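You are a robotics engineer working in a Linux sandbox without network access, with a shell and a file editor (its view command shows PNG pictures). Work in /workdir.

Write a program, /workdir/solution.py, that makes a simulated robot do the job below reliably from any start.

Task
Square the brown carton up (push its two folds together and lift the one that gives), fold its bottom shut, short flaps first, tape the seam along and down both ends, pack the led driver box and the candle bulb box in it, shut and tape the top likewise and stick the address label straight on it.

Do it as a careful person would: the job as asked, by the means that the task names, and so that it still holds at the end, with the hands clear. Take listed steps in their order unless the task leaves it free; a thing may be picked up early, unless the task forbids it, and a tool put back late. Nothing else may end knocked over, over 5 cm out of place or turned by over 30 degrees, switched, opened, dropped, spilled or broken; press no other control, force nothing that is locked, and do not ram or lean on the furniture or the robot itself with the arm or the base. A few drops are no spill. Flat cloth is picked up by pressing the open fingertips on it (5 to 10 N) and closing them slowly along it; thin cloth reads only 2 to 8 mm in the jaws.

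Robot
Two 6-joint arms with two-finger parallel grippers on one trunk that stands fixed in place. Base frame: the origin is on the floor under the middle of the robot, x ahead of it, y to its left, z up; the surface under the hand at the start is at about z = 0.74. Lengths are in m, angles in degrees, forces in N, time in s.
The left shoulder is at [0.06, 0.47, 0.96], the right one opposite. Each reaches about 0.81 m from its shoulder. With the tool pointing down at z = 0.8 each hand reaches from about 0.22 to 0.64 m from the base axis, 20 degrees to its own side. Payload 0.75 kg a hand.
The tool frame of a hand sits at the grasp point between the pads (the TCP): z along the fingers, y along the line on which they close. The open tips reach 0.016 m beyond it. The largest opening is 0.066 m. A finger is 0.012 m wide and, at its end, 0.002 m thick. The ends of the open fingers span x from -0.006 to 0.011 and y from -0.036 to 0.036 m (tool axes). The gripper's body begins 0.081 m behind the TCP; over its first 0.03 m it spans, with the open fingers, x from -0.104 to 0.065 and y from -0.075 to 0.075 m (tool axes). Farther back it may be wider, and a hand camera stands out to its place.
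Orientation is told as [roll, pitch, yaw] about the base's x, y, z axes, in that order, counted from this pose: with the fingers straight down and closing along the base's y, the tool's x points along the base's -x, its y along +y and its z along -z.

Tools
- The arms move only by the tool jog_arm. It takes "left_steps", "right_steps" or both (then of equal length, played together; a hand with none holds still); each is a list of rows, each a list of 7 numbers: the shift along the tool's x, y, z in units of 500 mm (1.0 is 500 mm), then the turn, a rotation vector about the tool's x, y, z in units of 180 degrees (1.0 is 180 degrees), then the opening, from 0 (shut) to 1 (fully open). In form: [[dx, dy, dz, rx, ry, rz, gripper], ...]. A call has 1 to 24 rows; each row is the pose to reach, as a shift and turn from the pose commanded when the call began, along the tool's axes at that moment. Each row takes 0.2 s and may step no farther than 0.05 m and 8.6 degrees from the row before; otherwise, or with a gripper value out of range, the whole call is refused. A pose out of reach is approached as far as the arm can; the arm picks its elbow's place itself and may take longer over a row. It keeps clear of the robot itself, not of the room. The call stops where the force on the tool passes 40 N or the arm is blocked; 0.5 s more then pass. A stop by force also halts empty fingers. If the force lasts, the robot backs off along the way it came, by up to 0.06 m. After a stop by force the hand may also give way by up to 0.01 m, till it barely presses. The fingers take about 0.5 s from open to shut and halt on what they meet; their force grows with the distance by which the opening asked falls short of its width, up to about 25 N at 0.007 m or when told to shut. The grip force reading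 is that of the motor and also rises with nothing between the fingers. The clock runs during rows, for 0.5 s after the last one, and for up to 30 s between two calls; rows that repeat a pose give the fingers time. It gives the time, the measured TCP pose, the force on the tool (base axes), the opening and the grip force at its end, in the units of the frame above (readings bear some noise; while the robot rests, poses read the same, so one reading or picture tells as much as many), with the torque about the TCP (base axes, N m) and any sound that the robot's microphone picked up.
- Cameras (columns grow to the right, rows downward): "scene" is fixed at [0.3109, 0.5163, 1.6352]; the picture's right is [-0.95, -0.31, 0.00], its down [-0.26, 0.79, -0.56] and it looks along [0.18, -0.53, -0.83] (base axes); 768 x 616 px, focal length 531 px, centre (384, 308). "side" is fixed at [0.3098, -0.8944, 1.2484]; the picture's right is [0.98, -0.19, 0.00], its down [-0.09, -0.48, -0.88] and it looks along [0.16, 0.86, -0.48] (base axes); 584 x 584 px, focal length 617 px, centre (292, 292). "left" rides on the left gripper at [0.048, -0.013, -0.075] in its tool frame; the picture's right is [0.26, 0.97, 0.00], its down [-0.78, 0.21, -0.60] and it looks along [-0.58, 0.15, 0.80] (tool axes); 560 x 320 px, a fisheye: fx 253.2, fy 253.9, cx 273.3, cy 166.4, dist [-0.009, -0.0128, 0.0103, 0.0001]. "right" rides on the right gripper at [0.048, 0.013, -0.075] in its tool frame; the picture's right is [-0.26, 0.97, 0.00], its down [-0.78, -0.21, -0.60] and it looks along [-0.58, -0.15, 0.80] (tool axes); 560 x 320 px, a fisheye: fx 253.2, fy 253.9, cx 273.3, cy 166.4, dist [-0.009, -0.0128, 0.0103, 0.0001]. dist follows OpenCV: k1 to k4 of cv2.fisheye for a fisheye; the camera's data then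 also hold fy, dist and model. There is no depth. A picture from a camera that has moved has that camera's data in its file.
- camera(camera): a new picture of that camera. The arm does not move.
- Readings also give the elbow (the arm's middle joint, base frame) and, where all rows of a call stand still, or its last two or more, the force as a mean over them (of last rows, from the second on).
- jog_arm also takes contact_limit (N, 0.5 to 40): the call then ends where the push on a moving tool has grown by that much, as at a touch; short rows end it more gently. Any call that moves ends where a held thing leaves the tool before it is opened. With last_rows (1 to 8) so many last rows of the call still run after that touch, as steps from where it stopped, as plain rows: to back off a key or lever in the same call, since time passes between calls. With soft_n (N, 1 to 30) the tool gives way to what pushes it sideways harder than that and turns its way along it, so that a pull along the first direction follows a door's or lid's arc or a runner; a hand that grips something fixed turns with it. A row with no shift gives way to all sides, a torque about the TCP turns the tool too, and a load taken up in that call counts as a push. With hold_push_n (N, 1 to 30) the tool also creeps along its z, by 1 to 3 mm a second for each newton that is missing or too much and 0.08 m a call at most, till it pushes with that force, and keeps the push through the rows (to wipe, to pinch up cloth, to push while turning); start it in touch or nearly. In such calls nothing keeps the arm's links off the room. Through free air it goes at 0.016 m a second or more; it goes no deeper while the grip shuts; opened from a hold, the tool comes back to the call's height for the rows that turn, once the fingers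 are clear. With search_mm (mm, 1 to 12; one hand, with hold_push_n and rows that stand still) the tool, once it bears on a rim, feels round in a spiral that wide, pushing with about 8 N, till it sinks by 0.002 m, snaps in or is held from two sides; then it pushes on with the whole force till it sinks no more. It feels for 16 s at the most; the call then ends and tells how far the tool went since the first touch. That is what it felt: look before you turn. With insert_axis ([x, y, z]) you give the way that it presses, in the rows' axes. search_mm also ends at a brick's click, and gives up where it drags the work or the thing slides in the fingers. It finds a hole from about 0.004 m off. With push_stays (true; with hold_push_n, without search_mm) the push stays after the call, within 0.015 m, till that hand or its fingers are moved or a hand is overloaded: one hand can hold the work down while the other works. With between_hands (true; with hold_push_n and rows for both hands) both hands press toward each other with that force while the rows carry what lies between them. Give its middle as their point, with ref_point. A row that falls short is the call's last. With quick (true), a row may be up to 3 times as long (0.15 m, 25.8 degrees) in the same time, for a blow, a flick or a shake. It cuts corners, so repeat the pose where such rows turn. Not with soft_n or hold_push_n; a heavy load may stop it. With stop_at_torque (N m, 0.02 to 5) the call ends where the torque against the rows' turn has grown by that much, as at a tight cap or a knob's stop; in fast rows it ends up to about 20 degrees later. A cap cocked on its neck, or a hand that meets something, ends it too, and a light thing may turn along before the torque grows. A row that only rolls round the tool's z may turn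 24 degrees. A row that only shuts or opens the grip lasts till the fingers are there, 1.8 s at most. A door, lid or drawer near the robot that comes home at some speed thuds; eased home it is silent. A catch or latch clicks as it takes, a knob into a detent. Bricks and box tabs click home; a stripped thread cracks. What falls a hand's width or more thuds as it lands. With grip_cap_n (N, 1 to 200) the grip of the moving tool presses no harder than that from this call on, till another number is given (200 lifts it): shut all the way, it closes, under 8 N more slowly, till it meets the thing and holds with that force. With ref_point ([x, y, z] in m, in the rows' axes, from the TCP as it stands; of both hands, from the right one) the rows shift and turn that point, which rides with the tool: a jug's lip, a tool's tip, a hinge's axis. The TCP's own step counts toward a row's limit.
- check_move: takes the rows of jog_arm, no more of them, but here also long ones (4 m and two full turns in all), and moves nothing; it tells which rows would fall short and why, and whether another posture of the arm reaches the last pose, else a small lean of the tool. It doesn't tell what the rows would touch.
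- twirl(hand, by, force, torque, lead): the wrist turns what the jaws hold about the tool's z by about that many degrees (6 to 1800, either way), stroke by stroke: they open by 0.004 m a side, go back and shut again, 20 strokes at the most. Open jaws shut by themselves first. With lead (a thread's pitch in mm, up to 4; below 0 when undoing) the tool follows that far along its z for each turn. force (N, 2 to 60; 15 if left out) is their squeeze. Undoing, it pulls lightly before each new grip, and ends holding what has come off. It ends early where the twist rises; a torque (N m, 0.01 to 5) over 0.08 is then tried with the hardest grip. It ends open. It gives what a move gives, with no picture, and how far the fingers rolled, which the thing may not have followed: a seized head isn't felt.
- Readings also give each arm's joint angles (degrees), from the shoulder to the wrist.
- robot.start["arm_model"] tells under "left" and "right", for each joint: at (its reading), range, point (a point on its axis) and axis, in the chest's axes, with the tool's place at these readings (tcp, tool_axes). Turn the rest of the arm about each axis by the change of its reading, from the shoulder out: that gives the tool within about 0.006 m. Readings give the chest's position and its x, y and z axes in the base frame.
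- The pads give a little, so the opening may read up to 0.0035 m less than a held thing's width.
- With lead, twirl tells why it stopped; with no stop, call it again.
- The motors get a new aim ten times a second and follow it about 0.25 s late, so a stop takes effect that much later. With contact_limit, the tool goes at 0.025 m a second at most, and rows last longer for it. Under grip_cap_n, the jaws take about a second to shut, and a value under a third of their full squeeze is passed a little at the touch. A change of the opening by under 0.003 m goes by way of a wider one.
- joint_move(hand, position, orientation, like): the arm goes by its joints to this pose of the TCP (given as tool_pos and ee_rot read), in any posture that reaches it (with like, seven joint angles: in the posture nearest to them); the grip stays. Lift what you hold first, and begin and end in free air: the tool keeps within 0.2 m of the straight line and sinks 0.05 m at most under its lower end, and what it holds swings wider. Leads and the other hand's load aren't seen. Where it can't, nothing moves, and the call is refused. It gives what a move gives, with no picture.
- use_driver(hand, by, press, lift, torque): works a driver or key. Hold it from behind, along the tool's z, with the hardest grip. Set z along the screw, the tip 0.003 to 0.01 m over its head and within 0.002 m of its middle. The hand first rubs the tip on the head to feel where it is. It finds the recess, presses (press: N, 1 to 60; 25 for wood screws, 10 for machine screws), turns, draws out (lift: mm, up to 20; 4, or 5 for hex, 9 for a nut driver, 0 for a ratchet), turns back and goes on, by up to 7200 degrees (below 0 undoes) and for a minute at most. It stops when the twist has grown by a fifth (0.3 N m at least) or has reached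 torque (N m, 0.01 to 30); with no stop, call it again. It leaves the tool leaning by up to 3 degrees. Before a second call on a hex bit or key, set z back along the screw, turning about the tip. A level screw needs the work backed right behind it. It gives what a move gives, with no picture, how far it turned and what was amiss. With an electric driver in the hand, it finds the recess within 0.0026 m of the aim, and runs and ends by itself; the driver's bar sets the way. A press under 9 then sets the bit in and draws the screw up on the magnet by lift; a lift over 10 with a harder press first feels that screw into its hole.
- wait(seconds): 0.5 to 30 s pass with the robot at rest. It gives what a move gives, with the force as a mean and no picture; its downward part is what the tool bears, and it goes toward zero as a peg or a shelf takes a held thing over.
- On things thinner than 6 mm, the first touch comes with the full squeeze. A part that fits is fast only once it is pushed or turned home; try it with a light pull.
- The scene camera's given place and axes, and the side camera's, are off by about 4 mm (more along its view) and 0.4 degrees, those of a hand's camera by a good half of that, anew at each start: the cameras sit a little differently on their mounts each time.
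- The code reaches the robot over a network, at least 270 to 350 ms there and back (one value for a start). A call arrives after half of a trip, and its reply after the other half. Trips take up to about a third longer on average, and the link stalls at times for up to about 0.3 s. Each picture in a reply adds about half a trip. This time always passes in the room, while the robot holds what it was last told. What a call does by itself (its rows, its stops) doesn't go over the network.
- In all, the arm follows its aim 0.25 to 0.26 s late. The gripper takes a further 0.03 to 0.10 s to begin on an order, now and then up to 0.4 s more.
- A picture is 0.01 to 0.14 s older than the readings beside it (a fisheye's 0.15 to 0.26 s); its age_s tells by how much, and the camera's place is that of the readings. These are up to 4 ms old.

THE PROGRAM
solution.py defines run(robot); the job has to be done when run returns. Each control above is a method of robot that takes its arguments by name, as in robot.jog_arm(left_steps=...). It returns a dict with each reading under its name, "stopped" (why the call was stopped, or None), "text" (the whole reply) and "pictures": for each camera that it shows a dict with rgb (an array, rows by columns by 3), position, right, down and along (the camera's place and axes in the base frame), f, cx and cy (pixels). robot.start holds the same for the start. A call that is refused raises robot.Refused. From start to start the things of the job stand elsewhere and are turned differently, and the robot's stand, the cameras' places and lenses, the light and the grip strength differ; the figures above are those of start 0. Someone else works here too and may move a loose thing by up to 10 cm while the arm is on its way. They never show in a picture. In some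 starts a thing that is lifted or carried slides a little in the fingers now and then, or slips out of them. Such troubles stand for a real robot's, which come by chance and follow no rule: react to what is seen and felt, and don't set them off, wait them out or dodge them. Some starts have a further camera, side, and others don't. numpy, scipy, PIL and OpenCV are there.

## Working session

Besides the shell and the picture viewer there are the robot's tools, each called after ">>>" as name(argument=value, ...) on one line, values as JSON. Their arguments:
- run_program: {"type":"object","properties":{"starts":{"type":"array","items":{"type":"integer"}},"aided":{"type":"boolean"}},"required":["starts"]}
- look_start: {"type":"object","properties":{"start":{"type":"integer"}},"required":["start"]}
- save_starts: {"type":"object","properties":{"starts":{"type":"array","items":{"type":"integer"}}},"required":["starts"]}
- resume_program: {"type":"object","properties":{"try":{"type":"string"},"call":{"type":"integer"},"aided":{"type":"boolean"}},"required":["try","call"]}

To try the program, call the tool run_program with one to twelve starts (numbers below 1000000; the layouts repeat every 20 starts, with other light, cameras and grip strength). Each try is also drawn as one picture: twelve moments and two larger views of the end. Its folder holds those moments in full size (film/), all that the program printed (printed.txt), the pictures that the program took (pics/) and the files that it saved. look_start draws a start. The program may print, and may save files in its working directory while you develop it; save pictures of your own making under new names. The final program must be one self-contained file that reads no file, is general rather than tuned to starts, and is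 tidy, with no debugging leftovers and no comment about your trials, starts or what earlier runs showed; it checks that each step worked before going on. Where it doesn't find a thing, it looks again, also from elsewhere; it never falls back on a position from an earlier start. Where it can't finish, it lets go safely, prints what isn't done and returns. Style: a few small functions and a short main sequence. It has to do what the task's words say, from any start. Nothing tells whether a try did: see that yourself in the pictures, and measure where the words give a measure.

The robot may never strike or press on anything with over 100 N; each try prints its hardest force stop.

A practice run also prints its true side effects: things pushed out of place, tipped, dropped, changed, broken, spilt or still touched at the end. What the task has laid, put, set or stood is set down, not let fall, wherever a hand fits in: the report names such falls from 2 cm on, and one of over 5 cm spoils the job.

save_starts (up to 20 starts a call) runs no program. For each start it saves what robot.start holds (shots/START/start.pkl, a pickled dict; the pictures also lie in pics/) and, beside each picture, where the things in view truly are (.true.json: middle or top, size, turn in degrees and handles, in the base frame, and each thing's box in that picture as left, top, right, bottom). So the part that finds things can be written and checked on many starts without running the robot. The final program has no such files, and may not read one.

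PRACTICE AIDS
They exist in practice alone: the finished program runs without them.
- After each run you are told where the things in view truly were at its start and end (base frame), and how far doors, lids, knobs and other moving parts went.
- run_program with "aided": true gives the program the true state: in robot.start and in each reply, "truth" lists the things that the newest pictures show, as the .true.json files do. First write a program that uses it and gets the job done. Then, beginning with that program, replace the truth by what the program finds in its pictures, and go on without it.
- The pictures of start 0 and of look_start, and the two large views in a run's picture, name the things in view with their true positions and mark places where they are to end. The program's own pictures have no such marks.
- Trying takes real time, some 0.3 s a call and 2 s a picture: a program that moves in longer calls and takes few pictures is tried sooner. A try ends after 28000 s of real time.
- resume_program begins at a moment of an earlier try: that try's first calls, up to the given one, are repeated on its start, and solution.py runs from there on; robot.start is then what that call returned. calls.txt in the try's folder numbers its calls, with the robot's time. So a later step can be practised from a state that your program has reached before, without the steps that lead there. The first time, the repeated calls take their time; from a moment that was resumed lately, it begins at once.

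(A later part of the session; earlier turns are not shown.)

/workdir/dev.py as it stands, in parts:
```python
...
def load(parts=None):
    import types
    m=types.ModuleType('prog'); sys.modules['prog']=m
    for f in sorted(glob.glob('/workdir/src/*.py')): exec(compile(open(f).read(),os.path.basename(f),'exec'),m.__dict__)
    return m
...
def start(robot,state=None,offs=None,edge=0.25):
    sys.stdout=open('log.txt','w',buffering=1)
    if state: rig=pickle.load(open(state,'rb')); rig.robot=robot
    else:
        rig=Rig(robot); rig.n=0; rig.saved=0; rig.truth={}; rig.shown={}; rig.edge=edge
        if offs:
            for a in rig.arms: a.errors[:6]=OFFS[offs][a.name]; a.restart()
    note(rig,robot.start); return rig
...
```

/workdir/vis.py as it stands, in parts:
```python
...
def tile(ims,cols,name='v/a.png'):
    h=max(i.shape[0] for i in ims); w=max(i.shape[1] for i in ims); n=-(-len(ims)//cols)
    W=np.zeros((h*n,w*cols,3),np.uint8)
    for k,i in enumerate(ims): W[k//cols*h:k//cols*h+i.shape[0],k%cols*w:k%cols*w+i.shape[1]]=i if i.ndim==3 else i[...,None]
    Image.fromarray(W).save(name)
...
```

View /workdir/v/a.png

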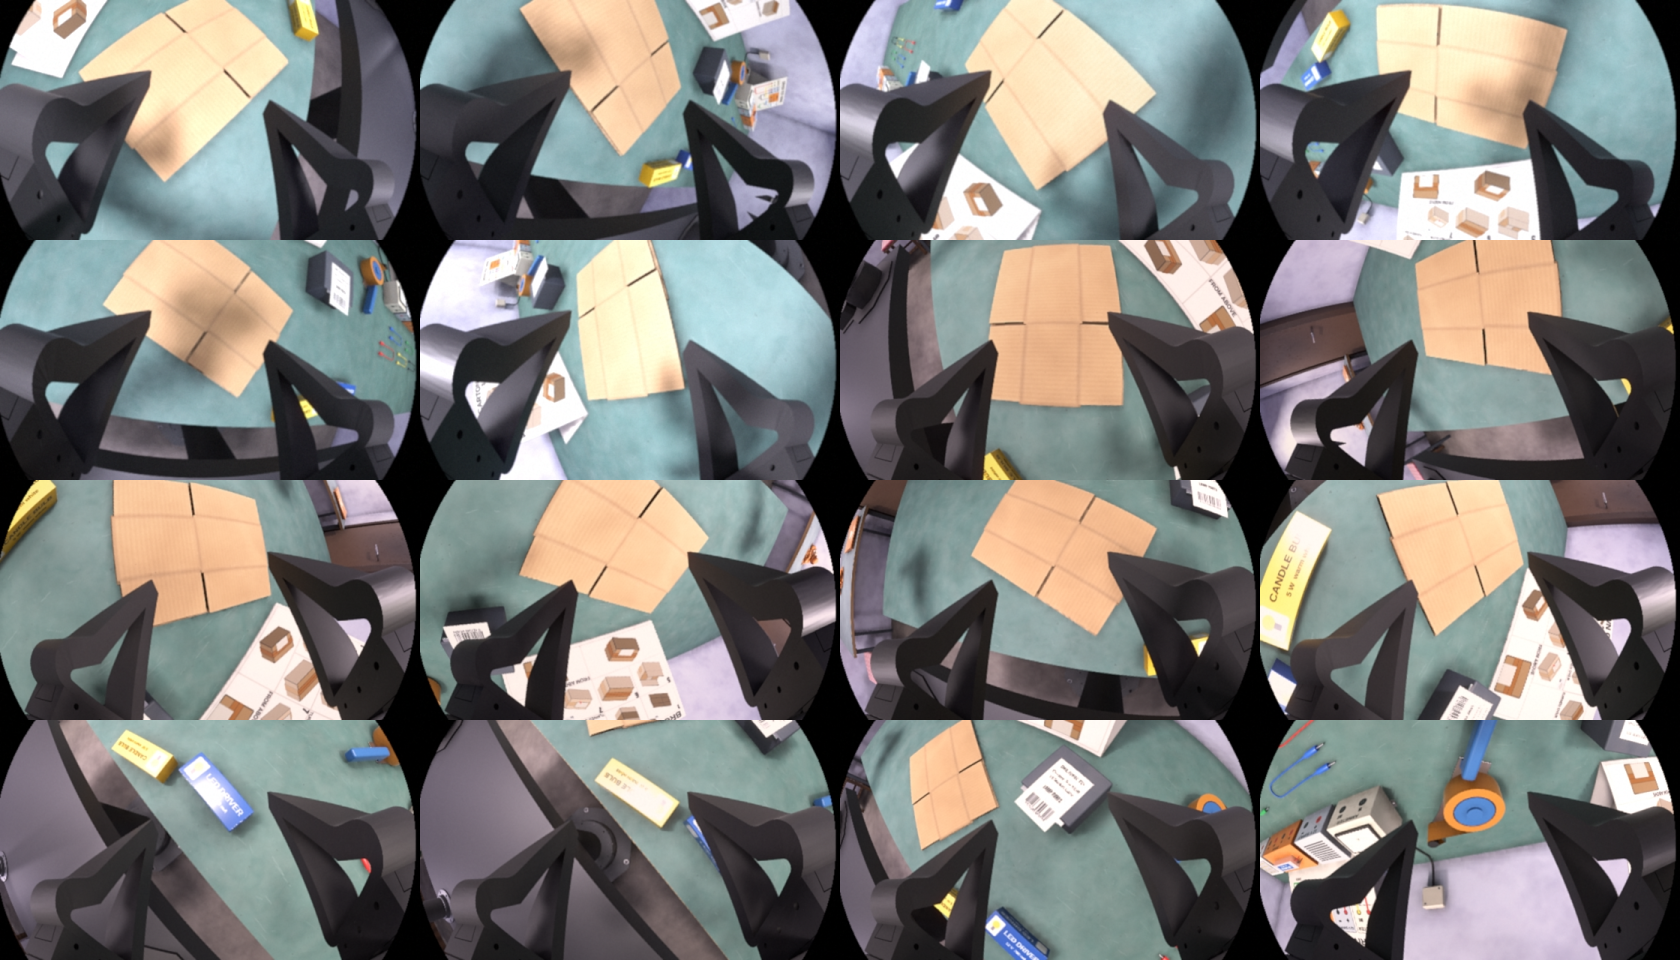

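>>> run_program(starts=[2,3,8,9,11,12,13,14,15,16,17,18], aided=true)

```text
start 2: the program ran to its end; ended at 116 s after 47 calls; force stops 0; side effects: none; picture: runs/078_start2/film.png
truly, at the start (base frame, m): led driver box middle [0.365, -0.377, 0.76], turned 51.0 degrees; brown carton inside top [0.494, 0.124, 0.813], turned -155.0 degrees; candle bulb box middle [0.402, -0.179, 0.76], turned -106.0 degrees; address label middle [0.527, -0.281, 0.815], turned -105.0 degrees; label feeder middle [0.552, -0.288, 0.777], turned -105.0 degrees; brown carton back bottom flap middle [0.349, 0.103, 0.751], turned to 0.0 degrees (shut 90.0, open 0.0); brown carton right bottom flap middle [0.324, 0.087, 0.744], turned to -0.0 degrees (shut 90.0, open 0.0); brown carton back wall middle [0.386, 0.025, 0.751], turned to 178.0 degrees (shut 90.0, open 0.0); brown carton right top flap middle [0.393, -0.062, 0.744], turned to -0.0 degrees (shut 90.0, open 0.0); brown carton back top flap middle [0.422, -0.053, 0.751], turned to 0.0 degrees (shut 90.0, open 0.0); brown carton front bottom flap middle [0.476, 0.162, 0.742], turned to 0.0 degrees (shut 90.0, open 0.0); brown carton left bottom flap middle [0.505, 0.171, 0.748], turned to 0.0 degrees (shut 90.0, open 0.0); brown carton left wall middle [0.54, 0.097, 0.748], turned to 2.0 degrees (shut 90.0, open 0.0); brown carton front top flap middle [0.549, 0.006, 0.742], turned to 0.0 degrees (shut 90.0, open 0.0); red banana plug middle [0.519, -0.661, 0.746], turned 0.0 degrees; brown carton left top flap middle [0.575, 0.022, 0.748], turned to 0.0 degrees (shut 90.0, open 0.0)
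truly, at the end (base frame, m): led driver box middle [0.365, -0.377, 0.76], turned 51.0 degrees; brown carton inside top [0.494, 0.124, 0.813], turned -155.0 degrees; candle bulb box middle [0.402, -0.179, 0.76], turned -106.0 degrees; address label middle [0.527, -0.281, 0.815], turned -105.0 degrees; blue tape gun middle [0.758, -0.496, 0.769], turned -20.0 degrees; red banana plug middle [0.561, -0.661, 0.746], turned 0.0 degrees; label feeder middle [0.552, -0.288, 0.777], turned -105.0 degrees; red banana plug middle [0.519, -0.661, 0.746], turned 0.0 degrees; blue banana plug middle [0.609, -0.771, 0.746], turned 0.0 degrees; blue banana plug middle [0.651, -0.771, 0.746], turned 0.0 degrees; red patch lead middle [0.54, -0.773, 0.742]; blue patch lead middle [0.63, -0.883, 0.742]
truly, parts that move: brown carton back bottom flap turns from 90 (shut) to 0 (open) degrees: 0 at the start, 0 to 0 on the way, 0 at the end; brown carton right bottom flap turns from 90 (shut) to 0 (open) degrees: -0 at the start, -0 to -0 on the way, -0 at the end; brown carton back wall turns from 90 (shut) to 0 (open) degrees: 178 at the start, 178 to 178 on the way, 178 at the end; brown carton right top flap turns from 90 (shut) to 0 (open) degrees: -0 at the start, -0 to -0 on the way, -0 at the end; brown carton back top flap turns from 90 (shut) to 0 (open) degrees: 0 at the start, 0 to 0 on the way, 0 at the end; brown carton front bottom flap turns from 90 (shut) to 0 (open) degrees: 0 at the start, 0 to 0 on the way, 0 at the end; brown carton left bottom flap turns from 90 (shut) to 0 (open) degrees: 0 at the start, 0 to 0 on the way, 0 at the end; brown carton left wall turns from 90 (shut) to 0 (open) degrees: 2 at the start, 2 to 2 on the way, 2 at the end

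start 3: the program ran to its end; ended at 100 s after 41 calls; force stops 0; side effects: none; picture: runs/078_start3/film.png
truly, at the start (base frame, m): led driver box middle [0.353, -0.243, 0.76], turned 100.0 degrees; brown carton inside top [0.486, 0.002, 0.813], turned 173.0 degrees; candle bulb box middle [0.475, -0.274, 0.76], turned -54.0 degrees; address label middle [0.6, -0.233, 0.815], turned -93.0 degrees; label feeder middle [0.626, -0.234, 0.777], turned -93.0 degrees; brown carton back wall middle [0.342, -0.026, 0.751], turned to 178.0 degrees (shut 90.0, open 0.0); brown carton back bottom flap middle [0.352, 0.06, 0.751], turned to 0.0 degrees (shut 90.0, open 0.0); brown carton front top flap middle [0.471, -0.128, 0.742], turned to 0.0 degrees (shut 90.0, open 0.0); brown carton left top flap middle [0.501, -0.127, 0.748], turned to 0.0 degrees (shut 90.0, open 0.0); blue tape gun middle [0.615, -0.45, 0.769], turned -1.0 degrees; brown carton back top flap middle [0.332, -0.112, 0.751], turned to 0.0 degrees (shut 90.0, open 0.0); brown carton right top flap middle [0.302, -0.104, 0.744], turned to -0.0 degrees (shut 90.0, open 0.0); red banana plug middle [0.519, -0.561, 0.746], turned 0.0 degrees; red banana plug middle [0.561, -0.561, 0.746], turned 0.0 degrees; brown carton front bottom flap middle [0.49, 0.044, 0.742], turned to 0.0 degrees (shut 90.0, open 0.0); brown carton left wall middle [0.51, -0.045, 0.748], turned to 2.0 degrees (shut 90.0, open 0.0)
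truly, at the end (base frame, m): led driver box middle [0.353, -0.243, 0.76], turned 100.0 degrees; brown carton inside top [0.486, 0.002, 0.813], turned 173.0 degrees; candle bulb box middle [0.475, -0.274, 0.76], turned -54.0 degrees; address label middle [0.6, -0.233, 0.815], turned -93.0 degrees; label feeder middle [0.626, -0.234, 0.777], turned -93.0 degrees; blue tape gun middle [0.615, -0.45, 0.769], turned -1.0 degrees; brown carton front top flap middle [0.471, -0.128, 0.742], turned to 0.0 degrees (shut 90.0, open 0.0); brown carton left top flap middle [0.501, -0.127, 0.748], turned to 0.0 degrees (shut 90.0, open 0.0); red banana plug middle [0.519, -0.561, 0.746], turned 0.0 degrees; red banana plug middle [0.561, -0.561, 0.746], turned 0.0 degrees; brown carton back top flap middle [0.332, -0.112, 0.751], turned to 0.0 degrees (shut 90.0, open 0.0); brown carton right top flap middle [0.302, -0.104, 0.744], turned to -0.0 degrees (shut 90.0, open 0.0); brown carton left wall middle [0.51, -0.045, 0.748], turned to 2.0 degrees (shut 90.0, open 0.0); brown carton back wall middle [0.342, -0.026, 0.751], turned to 178.0 degrees (shut 90.0, open 0.0); red patch lead middle [0.54, -0.673, 0.742]; blue banana plug middle [0.609, -0.671, 0.746], turned 0.0 degrees
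truly, parts that move: brown carton back wall turns from 90 (shut) to 0 (open) degrees: 178 at the start, 178 to 178 on the way, 178 at the end; brown carton back bottom flap turns from 90 (shut) to 0 (open) degrees: 0 at the start, 0 to 0 on the way, 0 at the end; brown carton front top flap turns from 90 (shut) to 0 (open) degrees: 0 at the start, 0 to 0 on the way, 0 at the end; brown carton left top flap turns from 90 (shut) to 0 (open) degrees: 0 at the start, 0 to 0 on the way, 0 at the end; brown carton back top flap turns from 90 (shut) to 0 (open) degrees: 0 at the start, 0 to 0 on the way, 0 at the end; brown carton right top flap turns from 90 (shut) to 0 (open) degrees: -0 at the start, -0 to -0 on the way, -0 at the end; brown carton front bottom flap turns from 90 (shut) to 0 (open) degrees: 0 at the start, 0 to 0 on the way, 0 at the end; brown carton left wall turns from 90 (shut) to 0 (open) degrees: 2 at the start, 2 to 2 on the way, 2 at the end

start 8: the program ran to its end; ended at 102 s after 39 calls; force stops 0; side effects: none; picture: runs/078_start8/film.png
truly, at the start (base frame, m): led driver box middle [0.332, -0.424, 0.76], turned 95.0 degrees; brown carton inside top [0.428, 0.086, 0.813], turned -101.0 degrees; candle bulb box middle [0.425, -0.349, 0.76], turned 80.0 degrees; address label middle [0.576, -0.324, 0.815], turned -79.0 degrees; brown carton back bottom flap middle [0.36, -0.043, 0.751], turned to 0.0 degrees (shut 90.0, open 0.0); brown carton right bottom flap middle [0.358, -0.073, 0.744], turned to -0.0 degrees (shut 90.0, open 0.0); brown carton back wall middle [0.445, -0.059, 0.751], turned to 178.0 degrees (shut 90.0, open 0.0); brown carton front bottom flap middle [0.387, 0.094, 0.742], turned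 to 0.0 degrees (shut 90.0, open 0.0); brown carton left bottom flap middle [0.396, 0.123, 0.748], turned to 0.0 degrees (shut 90.0, open 0.0); brown carton left wall middle [0.477, 0.107, 0.748], turned to 2.0 degrees (shut 90.0, open 0.0); brown carton back top flap middle [0.53, -0.076, 0.751], turned to 0.0 degrees (shut 90.0, open 0.0); brown carton front top flap middle [0.556, 0.061, 0.742], turned to 0.0 degrees (shut 90.0, open 0.0); brown carton left top flap middle [0.558, 0.092, 0.748], turned to 0.0 degrees (shut 90.0, open 0.0); label feeder middle [0.601, -0.319, 0.777], turned -79.0 degrees
truly, at the end (base frame, m): brown carton middle [0.472, 0.078, 0.742], turned -101.0 degrees; led driver box middle [0.332, -0.424, 0.76], turned 95.0 degrees; brown carton inside top [0.428, 0.086, 0.813], turned -101.0 degrees; candle bulb box middle [0.425, -0.349, 0.76], turned 80.0 degrees; address label middle [0.576, -0.324, 0.815], turned -79.0 degrees; red banana plug middle [0.519, -0.661, 0.746], turned 0.0 degrees; red banana plug middle [0.561, -0.661, 0.746], turned 0.0 degrees; blue tape gun middle [0.621, -0.516, 0.769], turned -4.0 degrees; label feeder middle [0.601, -0.319, 0.777], turned -79.0 degrees; red patch lead middle [0.54, -0.773, 0.742]
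truly, parts that move: brown carton back bottom flap turns from 90 (shut) to 0 (open) degrees: 0 at the start, 0 to 0 on the way, 0 at the end; brown carton right bottom flap turns from 90 (shut) to 0 (open) degrees: -0 at the start, -0 to -0 on the way, -0 at the end; brown carton back wall turns from 90 (shut) to 0 (open) degrees: 178 at the start, 178 to 178 on the way, 178 at the end; brown carton front bottom flap turns from 90 (shut) to 0 (open) degrees: 0 at the start, 0 to 0 on the way, 0 at the end; brown carton left bottom flap turns from 90 (shut) to 0 (open) degrees: 0 at the start, 0 to 0 on the way, 0 at the end; brown carton left wall turns from 90 (shut) to 0 (open) degrees: 2 at the start, 2 to 2 on the way, 2 at the end; brown carton back top flap turns from 90 (shut) to 0 (open) degrees: 0 at the start, 0 to 0 on the way, 0 at the end; brown carton front top flap turns from 90 (shut) to 0 (open) degrees: 0 at the start, 0 to 0 on the way, 0 at the end

start 9: the program ran to its end; ended at 106 s after 40 calls; force stops 0; side effects: none; picture: runs/078_start9/film.png
truly, at the start (base frame, m): led driver box middle [0.503, -0.119, 0.76], turned 82.0 degrees; brown carton inside top [0.493, 0.16, 0.813], turned 144.0 degrees; candle bulb box middle [0.388, -0.267, 0.76], turned 111.0 degrees; address label middle [0.607, -0.171, 0.815], turned -110.0 degrees; brown carton back wall middle [0.353, 0.206, 0.751], turned to 178.0 degrees (shut 90.0, open 0.0); brown carton back top flap middle [0.303, 0.136, 0.751], turned to 0.0 degrees (shut 90.0, open 0.0); brown carton right wall middle [0.329, 0.224, 0.744], turned to 2.0 degrees (shut 90.0, open 0.0); brown carton back bottom flap middle [0.404, 0.276, 0.751], turned to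 0.0 degrees (shut 90.0, open 0.0); brown carton right top flap middle [0.281, 0.157, 0.744], turned to -0.0 degrees (shut 90.0, open 0.0); brown carton left wall middle [0.491, 0.106, 0.748], turned to 2.0 degrees (shut 90.0, open 0.0); brown carton front top flap middle [0.416, 0.054, 0.742], turned to 0.0 degrees (shut 90.0, open 0.0); brown carton right bottom flap middle [0.377, 0.291, 0.744], turned to -0.0 degrees (shut 90.0, open 0.0); brown carton left top flap middle [0.443, 0.04, 0.748], turned to 0.0 degrees (shut 90.0, open 0.0); brown carton front bottom flap middle [0.517, 0.194, 0.742], turned to 0.0 degrees (shut 90.0, open 0.0); brown carton left bottom flap middle [0.539, 0.173, 0.748], turned to 0.0 degrees (shut 90.0, open 0.0); yellow banana plug middle [0.519, -0.811, 0.746], turned 0.0 degrees
truly, at the end (base frame, m): brown carton middle [0.467, 0.124, 0.742], turned 144.0 degrees; led driver box middle [0.503, -0.119, 0.76], turned 82.0 degrees; brown carton inside top [0.493, 0.16, 0.813], turned 144.0 degrees; candle bulb box middle [0.388, -0.267, 0.76], turned 111.0 degrees; address label middle [0.607, -0.171, 0.815], turned -110.0 degrees; label feeder middle [0.631, -0.18, 0.777], turned -110.0 degrees; blue tape gun middle [0.611, -0.35, 0.769], turned 0.0 degrees; brown carton left top flap middle [0.443, 0.04, 0.748], turned to 0.0 degrees (shut 90.0, open 0.0); brown carton front top flap middle [0.416, 0.054, 0.742], turned to 0.0 degrees (shut 90.0, open 0.0); brown carton left wall middle [0.491, 0.106, 0.748], turned to 2.0 degrees (shut 90.0, open 0.0); brown carton right bottom flap middle [0.377, 0.291, 0.744], turned to -0.0 degrees (shut 90.0, open 0.0); brown carton back bottom flap middle [0.404, 0.276, 0.751], turned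 to 0.0 degrees (shut 90.0, open 0.0); brown carton back top flap middle [0.303, 0.136, 0.751], turned to 0.0 degrees (shut 90.0, open 0.0); red banana plug middle [0.519, -0.561, 0.746], turned 0.0 degrees; brown carton left bottom flap middle [0.539, 0.173, 0.748], turned to 0.0 degrees (shut 90.0, open 0.0); red banana plug middle [0.561, -0.561, 0.746], turned 0.0 degrees
truly, parts that move: brown carton back wall turns from 90 (shut) to 0 (open) degrees: 178 at the start, 178 to 178 on the way, 178 at the end; brown carton back top flap turns from 90 (shut) to 0 (open) degrees: 0 at the start, 0 to 0 on the way, 0 at the end; brown carton right wall turns from 90 (shut) to 0 (open) degrees: 2 at the start, 2 to 2 on the way, 2 at the end; brown carton back bottom flap turns from 90 (shut) to 0 (open) degrees: 0 at the start, 0 to 0 on the way, 0 at the end; brown carton right top flap turns from 90 (shut) to 0 (open) degrees: -0 at the start, -0 to -0 on the way, -0 at the end; brown carton left wall turns from 90 (shut) to 0 (open) degrees: 2 at the start, 2 to 2 on the way, 2 at the end; brown carton front top flap turns from 90 (shut) to 0 (open) degrees: 0 at the start, 0 to 0 on the way, 0 at the end; brown carton right bottom flap turns from 90 (shut) to 0 (open) degrees: -0 at the start, -0 to -0 on the way, -0 at the end

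start 11: the program ran to its end; ended at 103 s after 41 calls; force stops 0; side effects: none; picture: runs/078_start11/film.png
truly, at the start (base frame, m): brown carton middle [0.398, 0.082, 0.742], turned -70.0 degrees; led driver box middle [0.337, -0.233, 0.76], turned -67.0 degrees; brown carton inside top [0.357, 0.066, 0.813], turned -70.0 degrees; candle bulb box middle [0.471, -0.287, 0.76], turned 94.0 degrees; address label middle [0.602, -0.194, 0.815], turned -62.0 degrees; brown carton left bottom flap middle [0.311, 0.081, 0.748], turned to 0.0 degrees (shut 90.0, open 0.0); brown carton front bottom flap middle [0.318, 0.052, 0.742], turned to 0.0 degrees (shut 90.0, open 0.0); brown carton back bottom flap middle [0.366, -0.079, 0.751], turned to 0.0 degrees (shut 90.0, open 0.0); brown carton left wall middle [0.388, 0.11, 0.748], turned to 2.0 degrees (shut 90.0, open 0.0); brown carton right bottom flap middle [0.38, -0.106, 0.744], turned to -0.0 degrees (shut 90.0, open 0.0); brown carton back wall middle [0.447, -0.049, 0.751], turned to 178.0 degrees (shut 90.0, open 0.0); label feeder middle [0.625, -0.182, 0.777], turned -62.0 degrees; brown carton right wall middle [0.458, -0.078, 0.744], turned to 2.0 degrees (shut 90.0, open 0.0); brown carton left top flap middle [0.465, 0.139, 0.748], turned to 0.0 degrees (shut 90.0, open 0.0); brown carton front top flap middle [0.479, 0.112, 0.742], turned to 0.0 degrees (shut 90.0, open 0.0); brown carton back top flap middle [0.528, -0.019, 0.751], turned to 0.0 degrees (shut 90.0, open 0.0)
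truly, at the end (base frame, m): brown carton middle [0.398, 0.082, 0.742], turned -70.0 degrees; led driver box middle [0.337, -0.233, 0.76], turned -67.0 degrees; brown carton inside top [0.357, 0.066, 0.813], turned -70.0 degrees; candle bulb box middle [0.471, -0.287, 0.76], turned 94.0 degrees; address label middle [0.602, -0.194, 0.815], turned -62.0 degrees; red banana plug middle [0.519, -0.561, 0.746], turned 0.0 degrees; red banana plug middle [0.561, -0.561, 0.746], turned 0.0 degrees; label feeder middle [0.625, -0.182, 0.777], turned -62.0 degrees; blue tape gun middle [0.676, -0.379, 0.769], turned 1.0 degrees; brown carton right bottom flap middle [0.38, -0.106, 0.744], turned to -0.0 degrees (shut 90.0, open 0.0); brown carton back bottom flap middle [0.366, -0.079, 0.751], turned to 0.0 degrees (shut 90.0, open 0.0); brown carton right wall middle [0.458, -0.078, 0.744], turned to 2.0 degrees (shut 90.0, open 0.0); brown carton back wall middle [0.447, -0.049, 0.751], turned to 178.0 degrees (shut 90.0, open 0.0); brown carton right top flap middle [0.535, -0.049, 0.744], turned to -0.0 degrees (shut 90.0, open 0.0); red patch lead middle [0.54, -0.673, 0.742]; brown carton back top flap middle [0.528, -0.019, 0.751], turned to 0.0 degrees (shut 90.0, open 0.0)
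truly, parts that move: brown carton left bottom flap turns from 90 (shut) to 0 (open) degrees: 0 at the start, 0 to 0 on the way, 0 at the end; brown carton front bottom flap turns from 90 (shut) to 0 (open) degrees: 0 at the start, 0 to 0 on the way, 0 at the end; brown carton back bottom flap turns from 90 (shut) to 0 (open) degrees: 0 at the start, 0 to 0 on the way, 0 at the end; brown carton left wall turns from 90 (shut) to 0 (open) degrees: 2 at the start, 2 to 2 on the way, 2 at the end; brown carton right bottom flap turns from 90 (shut) to 0 (open) degrees: -0 at the start, -0 to -0 on the way, -0 at the end; brown carton back wall turns from 90 (shut) to 0 (open) degrees: 178 at the start, 178 to 178 on the way, 178 at the end; brown carton right wall turns from 90 (shut) to 0 (open) degrees: 2 at the start, 2 to 2 on the way, 2 at the end; brown carton left top flap turns from 90 (shut) to 0 (open) degrees: 0 at the start, 0 to 0 on the way, 0 at the end

start 12: the program ran to its end; ended at 103 s after 39 calls; force stops 0; side effects: none; picture: runs/078_start12/film.png
truly, at the start (base frame, m): brown carton middle [0.481, 0.231, 0.742], turned 110.0 degrees; led driver box middle [0.354, -0.21, 0.76], turned 61.0 degrees; brown carton inside top [0.523, 0.247, 0.813], turned 110.0 degrees; candle bulb box middle [0.464, -0.198, 0.76], turned -86.0 degrees; address label middle [0.663, -0.159, 0.815], turned -88.0 degrees; brown carton left top flap middle [0.414, 0.174, 0.748], turned to 0.0 degrees (shut 90.0, open 0.0); brown carton front top flap middle [0.4, 0.201, 0.742], turned to 0.0 degrees (shut 90.0, open 0.0); brown carton back top flap middle [0.352, 0.332, 0.751], turned to 0.0 degrees (shut 90.0, open 0.0); brown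 carton left wall middle [0.492, 0.203, 0.748], turned to 2.0 degrees (shut 90.0, open 0.0); brown carton right top flap middle [0.345, 0.362, 0.744], turned to -0.0 degrees (shut 90.0, open 0.0); brown carton back wall middle [0.432, 0.362, 0.751], turned to 178.0 degrees (shut 90.0, open 0.0); brown carton right wall middle [0.422, 0.391, 0.744], turned to 2.0 degrees (shut 90.0, open 0.0); brown carton left bottom flap middle [0.569, 0.232, 0.748], turned to 0.0 degrees (shut 90.0, open 0.0); brown carton front bottom flap middle [0.562, 0.261, 0.742], turned to 0.0 degrees (shut 90.0, open 0.0); brown carton back bottom flap middle [0.513, 0.392, 0.751], turned to 0.0 degrees (shut 90.0, open 0.0); brown carton right bottom flap middle [0.499, 0.419, 0.744], turned to -0.0 degrees (shut 90.0, open 0.0)
truly, at the end (base frame, m): brown carton middle [0.481, 0.231, 0.742], turned 110.0 degrees; led driver box middle [0.354, -0.21, 0.76], turned 61.0 degrees; brown carton inside top [0.523, 0.247, 0.813], turned 110.0 degrees; candle bulb box middle [0.464, -0.198, 0.76], turned -86.0 degrees; address label middle [0.663, -0.159, 0.815], turned -88.0 degrees; brown carton right top flap middle [0.345, 0.362, 0.744], turned to -0.0 degrees (shut 90.0, open 0.0); brown carton right wall middle [0.422, 0.391, 0.744], turned to 2.0 degrees (shut 90.0, open 0.0); brown carton back top flap middle [0.352, 0.332, 0.751], turned to 0.0 degrees (shut 90.0, open 0.0); brown carton back wall middle [0.432, 0.362, 0.751], turned to 178.0 degrees (shut 90.0, open 0.0); brown carton right bottom flap middle [0.499, 0.419, 0.744], turned to -0.0 degrees (shut 90.0, open 0.0); brown carton back bottom flap middle [0.513, 0.392, 0.751], turned to 0.0 degrees (shut 90.0, open 0.0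); red banana plug middle [0.569, -0.511, 0.746], turned 0.0 degrees; red banana plug middle [0.611, -0.511, 0.746], turned 0.0 degrees; label feeder middle [0.689, -0.158, 0.777], turned -88.0 degrees
truly, parts that move: brown carton left top flap turns from 90 (shut) to 0 (open) degrees: 0 at the start, 0 to 0 on the way, 0 at the end; brown carton front top flap turns from 90 (shut) to 0 (open) degrees: 0 at the start, 0 to 0 on the way, 0 at the end; brown carton back top flap turns from 90 (shut) to 0 (open) degrees: 0 at the start, 0 to 0 on the way, 0 at the end; brown carton left wall turns from 90 (shut) to 0 (open) degrees: 2 at the start, 2 to 2 on the way, 2 at the end; brown carton right top flap turns from 90 (shut) to 0 (open) degrees: -0 at the start, -0 to -0 on the way, -0 at the end; brown carton back wall turns from 90 (shut) to 0 (open) degrees: 178 at the start, 178 to 178 on the way, 178 at the end; brown carton right wall turns from 90 (shut) to 0 (open) degrees: 2 at the start, 2 to 2 on the way, 2 at the end; brown carton left bottom flap turns from 90 (shut) to 0 (open) degrees: 0 at the start, 0 to 0 on the way, 0 at the end

start 13: the program ran to its end; ended at 109 s after 40 calls; force stops 0; side effects: none; picture: runs/078_start13/film.png
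truly, at the start (base frame, m): brown carton middle [0.392, 0.216, 0.742], turned -41.0 degrees; led driver box middle [0.36, -0.221, 0.76], turned -166.0 degrees; brown carton inside top [0.363, 0.182, 0.813], turned -41.0 degrees; candle bulb box middle [0.378, -0.093, 0.76], turned -17.0 degrees; address label middle [0.559, -0.155, 0.815], turned -116.0 degrees; brown carton left bottom flap middle [0.316, 0.173, 0.748], turned to 0.0 degrees (shut 90.0, open 0.0); brown carton front bottom flap middle [0.336, 0.15, 0.742], turned to 0.0 degrees (shut 90.0, open 0.0); brown carton back bottom flap middle [0.442, 0.059, 0.751], turned to 0.0 degrees (shut 90.0, open 0.0); brown carton left wall middle [0.369, 0.235, 0.748], turned to 2.0 degrees (shut 90.0, open 0.0); label feeder middle [0.583, -0.166, 0.777], turned -116.0 degrees; brown carton left top flap middle [0.423, 0.298, 0.748], turned to 0.0 degrees (shut 90.0, open 0.0); brown carton front top flap middle [0.448, 0.281, 0.742], turned to 0.0 degrees (shut 90.0, open 0.0); brown carton back wall middle [0.498, 0.125, 0.751], turned to 178.0 degrees (shut 90.0, open 0.0); brown carton back top flap middle [0.555, 0.19, 0.751], turned to 0.0 degrees (shut 90.0, open 0.0); brown carton right top flap middle [0.575, 0.168, 0.744], turned to -0.0 degrees (shut 90.0, open 0.0)
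truly, at the end (base frame, m): brown carton middle [0.392, 0.216, 0.742], turned -41.0 degrees; led driver box middle [0.36, -0.221, 0.76], turned -166.0 degrees; brown carton inside top [0.363, 0.182, 0.813], turned -41.0 degrees; candle bulb box middle [0.378, -0.093, 0.76], turned -17.0 degrees; address label middle [0.559, -0.155, 0.815], turned -116.0 degrees; label feeder middle [0.583, -0.166, 0.777], turned -116.0 degrees; red banana plug middle [0.519, -0.51, 0.746], turned 0.0 degrees; red banana plug middle [0.561, -0.51, 0.746], turned 0.0 degrees; brown carton left top flap middle [0.423, 0.298, 0.748], turned to 0.0 degrees (shut 90.0, open 0.0); blue tape gun middle [0.656, -0.383, 0.769], turned -1.0 degrees; brown carton front top flap middle [0.448, 0.281, 0.742], turned to 0.0 degrees (shut 90.0, open 0.0); brown carton right bottom flap middle [0.467, 0.042, 0.744], turned to -0.0 degrees (shut 90.0, open 0.0); brown carton back bottom flap middle [0.442, 0.059, 0.751], turned to 0.0 degrees (shut 90.0, open 0.0); brown carton left wall middle [0.369, 0.235, 0.748], turned to 2.0 degrees (shut 90.0, open 0.0)
truly, parts that move: brown carton left bottom flap turns from 90 (shut) to 0 (open) degrees: 0 at the start, 0 to 0 on the way, 0 at the end; brown carton front bottom flap turns from 90 (shut) to 0 (open) degrees: 0 at the start, 0 to 0 on the way, 0 at the end; brown carton back bottom flap turns from 90 (shut) to 0 (open) degrees: 0 at the start, 0 to 0 on the way, 0 at the end; brown carton left wall turns from 90 (shut) to 0 (open) degrees: 2 at the start, 2 to 2 on the way, 2 at the end; brown carton left top flap turns from 90 (shut) to 0 (open) degrees: 0 at the start, 0 to 0 on the way, 0 at the end; brown carton front top flap turns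 from 90 (shut) to 0 (open) degrees: 0 at the start, 0 to 0 on the way, 0 at the end; brown carton back wall turns from 90 (shut) to 0 (open) degrees: 178 at the start, 178 to 178 on the way, 178 at the end; brown carton back top flap turns from 90 (shut) to 0 (open) degrees: 0 at the start, 0 to 0 on the way, 0 at the end

start 14: the program ran to its end; ended at 111 s after 41 calls; force stops 0; side effects: none; picture: runs/078_start14/film.png
truly, at the start (base frame, m): brown carton middle [0.448, 0.275, 0.742], turned 64.0 degrees; led driver box middle [0.426, 0.082, 0.76], turned -173.0 degrees; brown carton inside top [0.489, 0.256, 0.813], turned 64.0 degrees; candle bulb box middle [0.4, -0.139, 0.76], turned -80.0 degrees; address label middle [0.571, -0.113, 0.815], turned -95.0 degrees; brown carton back wall middle [0.509, 0.401, 0.751], turned to 178.0 degrees (shut 90.0, open 0.0); brown carton left wall middle [0.435, 0.248, 0.748], turned to 2.0 degrees (shut 90.0, open 0.0); brown carton front top flap middle [0.371, 0.313, 0.742], turned to 0.0 degrees (shut 90.0, open 0.0); brown carton left top flap middle [0.361, 0.284, 0.748], turned to 0.0 degrees (shut 90.0, open 0.0); brown carton back top flap middle [0.431, 0.439, 0.751], turned to 0.0 degrees (shut 90.0, open 0.0); brown carton right wall middle [0.522, 0.429, 0.744], turned to 2.0 degrees (shut 90.0, open 0.0); brown carton front bottom flap middle [0.526, 0.238, 0.742], turned to 0.0 degrees (shut 90.0, open 0.0); brown carton left bottom flap middle [0.51, 0.212, 0.748], turned to 0.0 degrees (shut 90.0, open 0.0); brown carton back bottom flap middle [0.587, 0.364, 0.751], turned to 0.0 degrees (shut 90.0, open 0.0); brown carton right top flap middle [0.448, 0.464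, 0.744], turned to -0.0 degrees (shut 90.0, open 0.0); brown carton right bottom flap middle [0.597, 0.393, 0.744], turned to -0.0 degrees (shut 90.0, open 0.0)
truly, at the end (base frame, m): brown carton middle [0.448, 0.275, 0.742], turned 64.0 degrees; led driver box middle [0.426, 0.082, 0.76], turned -173.0 degrees; brown carton inside top [0.489, 0.256, 0.813], turned 64.0 degrees; candle bulb box middle [0.4, -0.139, 0.76], turned -80.0 degrees; address label middle [0.571, -0.113, 0.815], turned -95.0 degrees; label feeder middle [0.597, -0.115, 0.777], turned -95.0 degrees; brown carton back top flap middle [0.431, 0.439, 0.751], turned to 0.0 degrees (shut 90.0, open 0.0); brown carton right top flap middle [0.448, 0.464, 0.744], turned to -0.0 degrees (shut 90.0, open 0.0); red banana plug middle [0.469, -0.461, 0.746], turned 0.0 degrees; red banana plug middle [0.511, -0.461, 0.746], turned 0.0 degrees; brown carton back wall middle [0.509, 0.401, 0.751], turned to 178.0 degrees (shut 90.0, open 0.0); brown carton front top flap middle [0.371, 0.313, 0.742], turned to 0.0 degrees (shut 90.0, open 0.0); brown carton right wall middle [0.522, 0.429, 0.744], turned to 2.0 degrees (shut 90.0, open 0.0); brown carton left top flap middle [0.361, 0.284, 0.748], turned to 0.0 degrees (shut 90.0, open 0.0); blue tape gun middle [0.692, -0.297, 0.769], turned -5.0 degrees; brown carton left wall middle [0.435, 0.248, 0.748], turned to 2.0 degrees (shut 90.0, open 0.0)
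truly, parts that move: brown carton back wall turns from 90 (shut) to 0 (open) degrees: 178 at the start, 178 to 178 on the way, 178 at the end; brown carton left wall turns from 90 (shut) to 0 (open) degrees: 2 at the start, 2 to 2 on the way, 2 at the end; brown carton front top flap turns from 90 (shut) to 0 (open) degrees: 0 at the start, 0 to 0 on the way, 0 at the end; brown carton left top flap turns from 90 (shut) to 0 (open) degrees: 0 at the start, 0 to 0 on the way, 0 at the end; brown carton back top flap turns from 90 (shut) to 0 (open) degrees: 0 at the start, 0 to 0 on the way, 0 at the end; brown carton right wall turns from 90 (shut) to 0 (open) degrees: 2 at the start, 2 to 2 on the way, 2 at the end; brown carton front bottom flap turns from 90 (shut) to 0 (open) degrees: 0 at the start, 0 to 0 on the way, 0 at the end; brown carton left bottom flap turns from 90 (shut) to 0 (open) degrees: 0 at the start, 0 to 0 on the way, 0 at the end

start 15: the program ran to its end; ended at 114 s after 42 calls; force stops 0; side effects: none; picture: runs/078_start15/film.png
truly, at the start (base frame, m): brown carton middle [0.422, 0.268, 0.742], turned -73.0 degrees; led driver box middle [0.325, -0.247, 0.76], turned -173.0 degrees; brown carton inside top [0.379, 0.255, 0.813], turned -73.0 degrees; candle bulb box middle [0.383, -0.1, 0.76], turned 92.0 degrees; address label middle [0.532, -0.101, 0.815], turned -124.0 degrees; brown carton front bottom flap middle [0.339, 0.243, 0.742], turned to 0.0 degrees (shut 90.0, open 0.0); brown carton back bottom flap middle [0.38, 0.109, 0.751], turned to 0.0 degrees (shut 90.0, open 0.0); brown carton left bottom flap middle [0.334, 0.273, 0.748], turned to 0.0 degrees (shut 90.0, open 0.0); brown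 carton back wall middle [0.463, 0.135, 0.751], turned to 178.0 degrees (shut 90.0, open 0.0); brown carton left wall middle [0.413, 0.297, 0.748], turned to 2.0 degrees (shut 90.0, open 0.0); label feeder middle [0.554, -0.115, 0.777], turned -124.0 degrees; brown carton left top flap middle [0.491, 0.321, 0.748], turned to 0.0 degrees (shut 90.0, open 0.0); brown carton front top flap middle [0.504, 0.294, 0.742], turned to 0.0 degrees (shut 90.0, open 0.0); brown carton back top flap middle [0.545, 0.16, 0.751], turned to 0.0 degrees (shut 90.0, open 0.0); carton leaflet middle [0.758, 0.161, 0.873], turned -92.0 degrees
truly, at the end (base frame, m): brown carton middle [0.422, 0.268, 0.742], turned -73.0 degrees; led driver box middle [0.325, -0.247, 0.76], turned -173.0 degrees; brown carton inside top [0.379, 0.255, 0.813], turned -73.0 degrees; candle bulb box middle [0.383, -0.1, 0.76], turned 92.0 degrees; address label middle [0.532, -0.101, 0.815], turned -124.0 degrees; label feeder middle [0.554, -0.115, 0.777], turned -124.0 degrees; brown carton right bottom flap middle [0.393, 0.081, 0.744], turned to -0.0 degrees (shut 90.0, open 0.0); brown carton back bottom flap middle [0.38, 0.109, 0.751], turned to 0.0 degrees (shut 90.0, open 0.0); brown carton right wall middle [0.472, 0.106, 0.744], turned to 2.0 degrees (shut 90.0, open 0.0); brown carton back wall middle [0.463, 0.135, 0.751], turned to 178.0 degrees (shut 90.0, open 0.0); red banana plug middle [0.519, -0.461, 0.746], turned 0.0 degrees; brown carton left wall middle [0.413, 0.297, 0.748], turned to 2.0 degrees (shut 90.0, open 0.0); brown carton left bottom flap middle [0.334, 0.273, 0.748], turned to 0.0 degrees (shut 90.0, open 0.0); brown carton left top flap middle [0.491, 0.321, 0.748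], turned to 0.0 degrees (shut 90.0, open 0.0); red banana plug middle [0.561, -0.461, 0.746], turned 0.0 degrees; brown carton right top flap middle [0.55, 0.13, 0.744], turned to -0.0 degrees (shut 90.0, open 0.0)
truly, parts that move: brown carton front bottom flap turns from 90 (shut) to 0 (open) degrees: 0 at the start, 0 to 0 on the way, 0 at the end; brown carton back bottom flap turns from 90 (shut) to 0 (open) degrees: 0 at the start, 0 to 0 on the way, 0 at the end; brown carton left bottom flap turns from 90 (shut) to 0 (open) degrees: 0 at the start, 0 to 0 on the way, 0 at the end; brown carton back wall turns from 90 (shut) to 0 (open) degrees: 178 at the start, 178 to 178 on the way, 178 at the end; brown carton left wall turns from 90 (shut) to 0 (open) degrees: 2 at the start, 2 to 2 on the way, 2 at the end; brown carton left top flap turns from 90 (shut) to 0 (open) degrees: 0 at the start, 0 to 0 on the way, 0 at the end; brown carton front top flap turns from 90 (shut) to 0 (open) degrees: 0 at the start, 0 to 0 on the way, 0 at the end; brown carton back top flap turns from 90 (shut) to 0 (open) degrees: 0 at the start, 0 to 0 on the way, 0 at the end

start 16: the program ran to its end; ended at 113 s after 42 calls; force stops 0; side effects: none; picture: runs/078_start16/film.png
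truly, at the start (base frame, m): brown carton middle [0.493, 0.22, 0.742], turned -106.0 degrees; led driver box middle [0.313, -0.168, 0.76], turned -80.0 degrees; brown carton inside top [0.45, 0.232, 0.813], turned -106.0 degrees; candle bulb box middle [0.424, -0.223, 0.76], turned 79.0 degrees; address label middle [0.558, -0.114, 0.815], turned -97.0 degrees; brown carton left bottom flap middle [0.422, 0.271, 0.748], turned to 0.0 degrees (shut 90.0, open 0.0); brown carton front bottom flap middle [0.41, 0.243, 0.742], turned to 0.0 degrees (shut 90.0, open 0.0); brown carton left wall middle [0.501, 0.249, 0.748], turned to 2.0 degrees (shut 90.0, open 0.0); brown carton back bottom flap middle [0.373, 0.109, 0.751], turned to 0.0 degrees (shut 90.0, open 0.0); brown carton back wall middle [0.456, 0.086, 0.751], turned to 178.0 degrees (shut 90.0, open 0.0); brown carton right bottom flap middle [0.368, 0.079, 0.744], turned to -0.0 degrees (shut 90.0, open 0.0); brown carton left top flap middle [0.581, 0.227, 0.748], turned to 0.0 degrees (shut 90.0, open 0.0); brown carton front top flap middle [0.577, 0.197, 0.742], turned to 0.0 degrees (shut 90.0, open 0.0); brown carton back top flap middle [0.539, 0.062, 0.751], turned to 0.0 degrees (shut 90.0, open 0.0); label feeder middle [0.584, -0.117, 0.777], turned -97.0 degrees
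truly, at the end (base frame, m): brown carton middle [0.493, 0.22, 0.742], turned -106.0 degrees; led driver box middle [0.313, -0.168, 0.76], turned -80.0 degrees; brown carton inside top [0.45, 0.232, 0.813], turned -106.0 degrees; candle bulb box middle [0.424, -0.223, 0.76], turned 79.0 degrees; address label middle [0.558, -0.114, 0.815], turned -97.0 degrees; red banana plug middle [0.519, -0.461, 0.746], turned 0.0 degrees; label feeder middle [0.584, -0.117, 0.777], turned -97.0 degrees; red banana plug middle [0.561, -0.461, 0.746], turned 0.0 degrees; red patch lead middle [0.54, -0.573, 0.742]; blue tape gun middle [0.705, -0.303, 0.769], turned -10.0 degrees; brown carton right wall middle [0.448, 0.056, 0.744], turned to 2.0 degrees (shut 90.0, open 0.0); blue banana plug middle [0.609, -0.571, 0.746], turned 0.0 degrees; brown carton right top flap middle [0.527, 0.034, 0.744], turned to -0.0 degrees (shut 90.0, open 0.0); brown carton left bottom flap middle [0.422, 0.271, 0.748], turned to 0.0 degrees (shut 90.0, open 0.0); brown carton right bottom flap middle [0.368, 0.079, 0.744], turned to -0.0 degrees (shut 90.0, open 0.0); brown carton back wall middle [0.456, 0.086, 0.751], turned to 178.0 degrees (shut 90.0, open 0.0)
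truly, parts that move: brown carton left bottom flap turns from 90 (shut) to 0 (open) degrees: 0 at the start, 0 to 0 on the way, 0 at the end; brown carton front bottom flap turns from 90 (shut) to 0 (open) degrees: 0 at the start, 0 to 0 on the way, 0 at the end; brown carton left wall turns from 90 (shut) to 0 (open) degrees: 2 at the start, 2 to 2 on the way, 2 at the end; brown carton back bottom flap turns from 90 (shut) to 0 (open) degrees: 0 at the start, 0 to 0 on the way, 0 at the end; brown carton back wall turns from 90 (shut) to 0 (open) degrees: 178 at the start, 178 to 178 on the way, 178 at the end; brown carton right bottom flap turns from 90 (shut) to 0 (open) degrees: -0 at the start, -0 to -0 on the way, -0 at the end; brown carton left top flap turns from 90 (shut) to 0 (open) degrees: 0 at the start, 0 to 0 on the way, 0 at the end; brown carton front top flap turns from 90 (shut) to 0 (open) degrees: 0 at the start, 0 to 0 on the way, 0 at the end

start 17: the program ran to its end; ended at 107 s after 40 calls; force stops 0; side effects: none; picture: runs/078_start17/film.png
truly, at the start (base frame, m): brown carton middle [0.506, 0.179, 0.742], turned 102.0 degrees; led driver box middle [0.388, -0.271, 0.76], turned 53.0 degrees; brown carton inside top [0.549, 0.188, 0.813], turned 102.0 degrees; candle bulb box middle [0.534, -0.106, 0.76], turned -76.0 degrees; address label middle [0.636, -0.142, 0.815], turned -96.0 degrees; brown carton left top flap middle [0.431, 0.133, 0.748], turned to 0.0 degrees (shut 90.0, open 0.0); brown carton front top flap middle [0.421, 0.161, 0.742], turned to 0.0 degrees (shut 90.0, open 0.0); brown carton back top flap middle [0.393, 0.298, 0.751], turned to 0.0 degrees (shut 90.0, open 0.0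); brown carton right top flap middle [0.391, 0.329, 0.744], turned to -0.0 degrees (shut 90.0, open 0.0); brown carton left wall middle [0.512, 0.149, 0.748], turned to 2.0 degrees (shut 90.0, open 0.0); brown carton back wall middle [0.477, 0.316, 0.751], turned to 178.0 degrees (shut 90.0, open 0.0); yellow banana plug middle [0.569, -0.761, 0.746], turned 0.0 degrees; brown carton left bottom flap middle [0.593, 0.166, 0.748], turned to 0.0 degrees (shut 90.0, open 0.0); brown carton front bottom flap middle [0.59, 0.196, 0.742], turned to 0.0 degrees (shut 90.0, open 0.0); brown carton back bottom flap middle [0.562, 0.333, 0.751], turned to 0.0 degrees (shut 90.0, open 0.0); red patch lead middle [0.59, -0.623, 0.742]
truly, at the end (base frame, m): brown carton middle [0.506, 0.179, 0.742], turned 102.0 degrees; led driver box middle [0.388, -0.271, 0.76], turned 53.0 degrees; brown carton inside top [0.549, 0.188, 0.813], turned 102.0 degrees; candle bulb box middle [0.534, -0.106, 0.76], turned -76.0 degrees; address label middle [0.636, -0.142, 0.815], turned -96.0 degrees; red banana plug middle [0.569, -0.511, 0.746], turned 0.0 degrees; brown carton right top flap middle [0.391, 0.329, 0.744], turned to -0.0 degrees (shut 90.0, open 0.0); red banana plug middle [0.611, -0.511, 0.746], turned 0.0 degrees; brown carton back top flap middle [0.393, 0.298, 0.751], turned to 0.0 degrees (shut 90.0, open 0.0); brown carton right wall middle [0.471, 0.346, 0.744], turned to 2.0 degrees (shut 90.0, open 0.0); blue tape gun middle [0.682, -0.373, 0.769], turned -11.0 degrees; brown carton back wall middle [0.477, 0.316, 0.751], turned to 178.0 degrees (shut 90.0, open 0.0); label feeder middle [0.662, -0.144, 0.777], turned -96.0 degrees; brown carton right bottom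 flap middle [0.552, 0.362, 0.744], turned to -0.0 degrees (shut 90.0, open 0.0); red patch lead middle [0.59, -0.623, 0.742]
truly, parts that move: brown carton left top flap turns from 90 (shut) to 0 (open) degrees: 0 at the start, 0 to 0 on the way, 0 at the end; brown carton front top flap turns from 90 (shut) to 0 (open) degrees: 0 at the start, 0 to 0 on the way, 0 at the end; brown carton back top flap turns from 90 (shut) to 0 (open) degrees: 0 at the start, 0 to 0 on the way, 0 at the end; brown carton right top flap turns from 90 (shut) to 0 (open) degrees: -0 at the start, -0 to -0 on the way, -0 at the end; brown carton left wall turns from 90 (shut) to 0 (open) degrees: 2 at the start, 2 to 2 on the way, 2 at the end; brown carton back wall turns from 90 (shut) to 0 (open) degrees: 178 at the start, 178 to 178 on the way, 178 at the end; brown carton left bottom flap turns from 90 (shut) to 0 (open) degrees: 0 at the start, 0 to 0 on the way, 0 at the end; brown carton front bottom flap turns from 90 (shut) to 0 (open) degrees: 0 at the start, 0 to 0 on the way, 0 at the end

start 18: the program ran to its end; ended at 112 s after 47 calls; force stops 0; side effects: none; picture: runs/078_start18/film.png
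truly, at the start (base frame, m): brown carton middle [0.45, 0.244, 0.742], turned -7.0 degrees; led driver box middle [0.357, -0.018, 0.76], turned 88.0 degrees; brown carton inside top [0.445, 0.2, 0.813], turned -7.0 degrees; candle bulb box middle [0.353, -0.181, 0.76], turned 110.0 degrees; address label middle [0.556, -0.091, 0.815], turned -66.0 degrees; brown carton left wall middle [0.42, 0.248, 0.748], turned to 2.0 degrees (shut 90.0, open 0.0); brown carton left top flap middle [0.43, 0.33, 0.748], turned to 0.0 degrees (shut 90.0, open 0.0); brown carton front top flap middle [0.46, 0.33, 0.742], turned to 0.0 degrees (shut 90.0, open 0.0); brown carton left bottom flap middle [0.41, 0.166, 0.748], turned to 0.0 degrees (shut 90.0, open 0.0); brown carton front bottom flap middle [0.439, 0.159, 0.742], turned to 0.0 degrees (shut 90.0, open 0.0); brown carton back wall middle [0.589, 0.227, 0.751], turned to 178.0 degrees (shut 90.0, open 0.0); brown carton back top flap middle [0.599, 0.313, 0.751], turned to 0.0 degrees (shut 90.0, open 0.0); brown carton back bottom flap middle [0.578, 0.142, 0.751], turned to 0.0 degrees (shut 90.0, open 0.0); brown carton right top flap middle [0.629, 0.305, 0.744], turned to -0.0 degrees (shut 90.0, open 0.0); brown carton right bottom flap middle [0.609, 0.142, 0.744], turned to -0.0 degrees (shut 90.0, open 0.0); label feeder middle [0.58, -0.081, 0.777], turned -66.0 degrees
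truly, at the end (base frame, m): brown carton middle [0.45, 0.244, 0.742], turned -7.0 degrees; led driver box middle [0.357, -0.018, 0.76], turned 88.0 degrees; brown carton inside top [0.445, 0.2, 0.813], turned -7.0 degrees; candle bulb box middle [0.353, -0.181, 0.76], turned 110.0 degrees; address label middle [0.556, -0.091, 0.815], turned -66.0 degrees; blue tape gun middle [0.761, -0.328, 0.769], turned 21.0 degrees; red banana plug middle [0.561, -0.461, 0.746], turned 0.0 degrees; red banana plug middle [0.519, -0.461, 0.746], turned 0.0 degrees; label feeder middle [0.58, -0.081, 0.777], turned -66.0 degrees; blue banana plug middle [0.609, -0.571, 0.746], turned 0.0 degrees; blue banana plug middle [0.651, -0.571, 0.746], turned 0.0 degrees; red patch lead middle [0.54, -0.573, 0.742]; brown carton left top flap middle [0.43, 0.33, 0.748], turned to 0.0 degrees (shut 90.0, open 0.0); brown carton front top flap middle [0.46, 0.33, 0.742], turned to 0.0 degrees (shut 90.0, open 0.0); blue patch lead middle [0.63, -0.683, 0.742]; yellow banana plug middle [0.561, -0.711, 0.746], turned 0.0 degrees
truly, parts that move: brown carton left wall turns from 90 (shut) to 0 (open) degrees: 2 at the start, 2 to 2 on the way, 2 at the end; brown carton left top flap turns from 90 (shut) to 0 (open) degrees: 0 at the start, 0 to 0 on the way, 0 at the end; brown carton front top flap turns from 90 (shut) to 0 (open) degrees: 0 at the start, 0 to 0 on the way, 0 at the end; brown carton left bottom flap turns from 90 (shut) to 0 (open) degrees: 0 at the start, 0 to 0 on the way, 0 at the end; brown carton front bottom flap turns from 90 (shut) to 0 (open) degrees: 0 at the start, 0 to 0 on the way, 0 at the end; brown carton back wall turns from 90 (shut) to 0 (open)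 degrees: 178 at the start, 178 to 178 on the way, 178 at the end; brown carton back top flap turns from 90 (shut) to 0 (open) degrees: 0 at the start, 0 to 0 on the way, 0 at the end; brown carton back bottom flap turns from 90 (shut) to 0 (open) degrees: 0 at the start, 0 to 0 on the way, 0 at the end
```

```bash
cd /workdir; cat > data.py <<'EOF'
import glob,pickle,re
def sets():
    return {int(re.search(r'start(\d+)',f).group(1)):f for f in sorted(glob.glob('/workdir/runs/07[78]_*/D.pkl'))}
def get(s): return pickle.load(open(sets()[s],'rb'))
EOF
python3 - <<'EOF'
from vis import *
from data import *
S=sorted(sets()); print(S)
ims=[]
for s in S:
    D=get(s); g=[d for d in D if d['tag']=='gun'][0]
    ims.append(cv2.resize(np.asarray(g['pic']['rgb'])[:200,100:460],(270,150),interpolation=cv2.INTER_AREA))
for s in S:
    D=get(s); ims.append(cv2.resize(np.asarray(D[0]['pic']['rgb'])[110:470,:648],(270,150),interpolation=cv2.INTER_AREA))
tile(ims,6)
EOF
```

```text
[2, 4, 7, 18]
```

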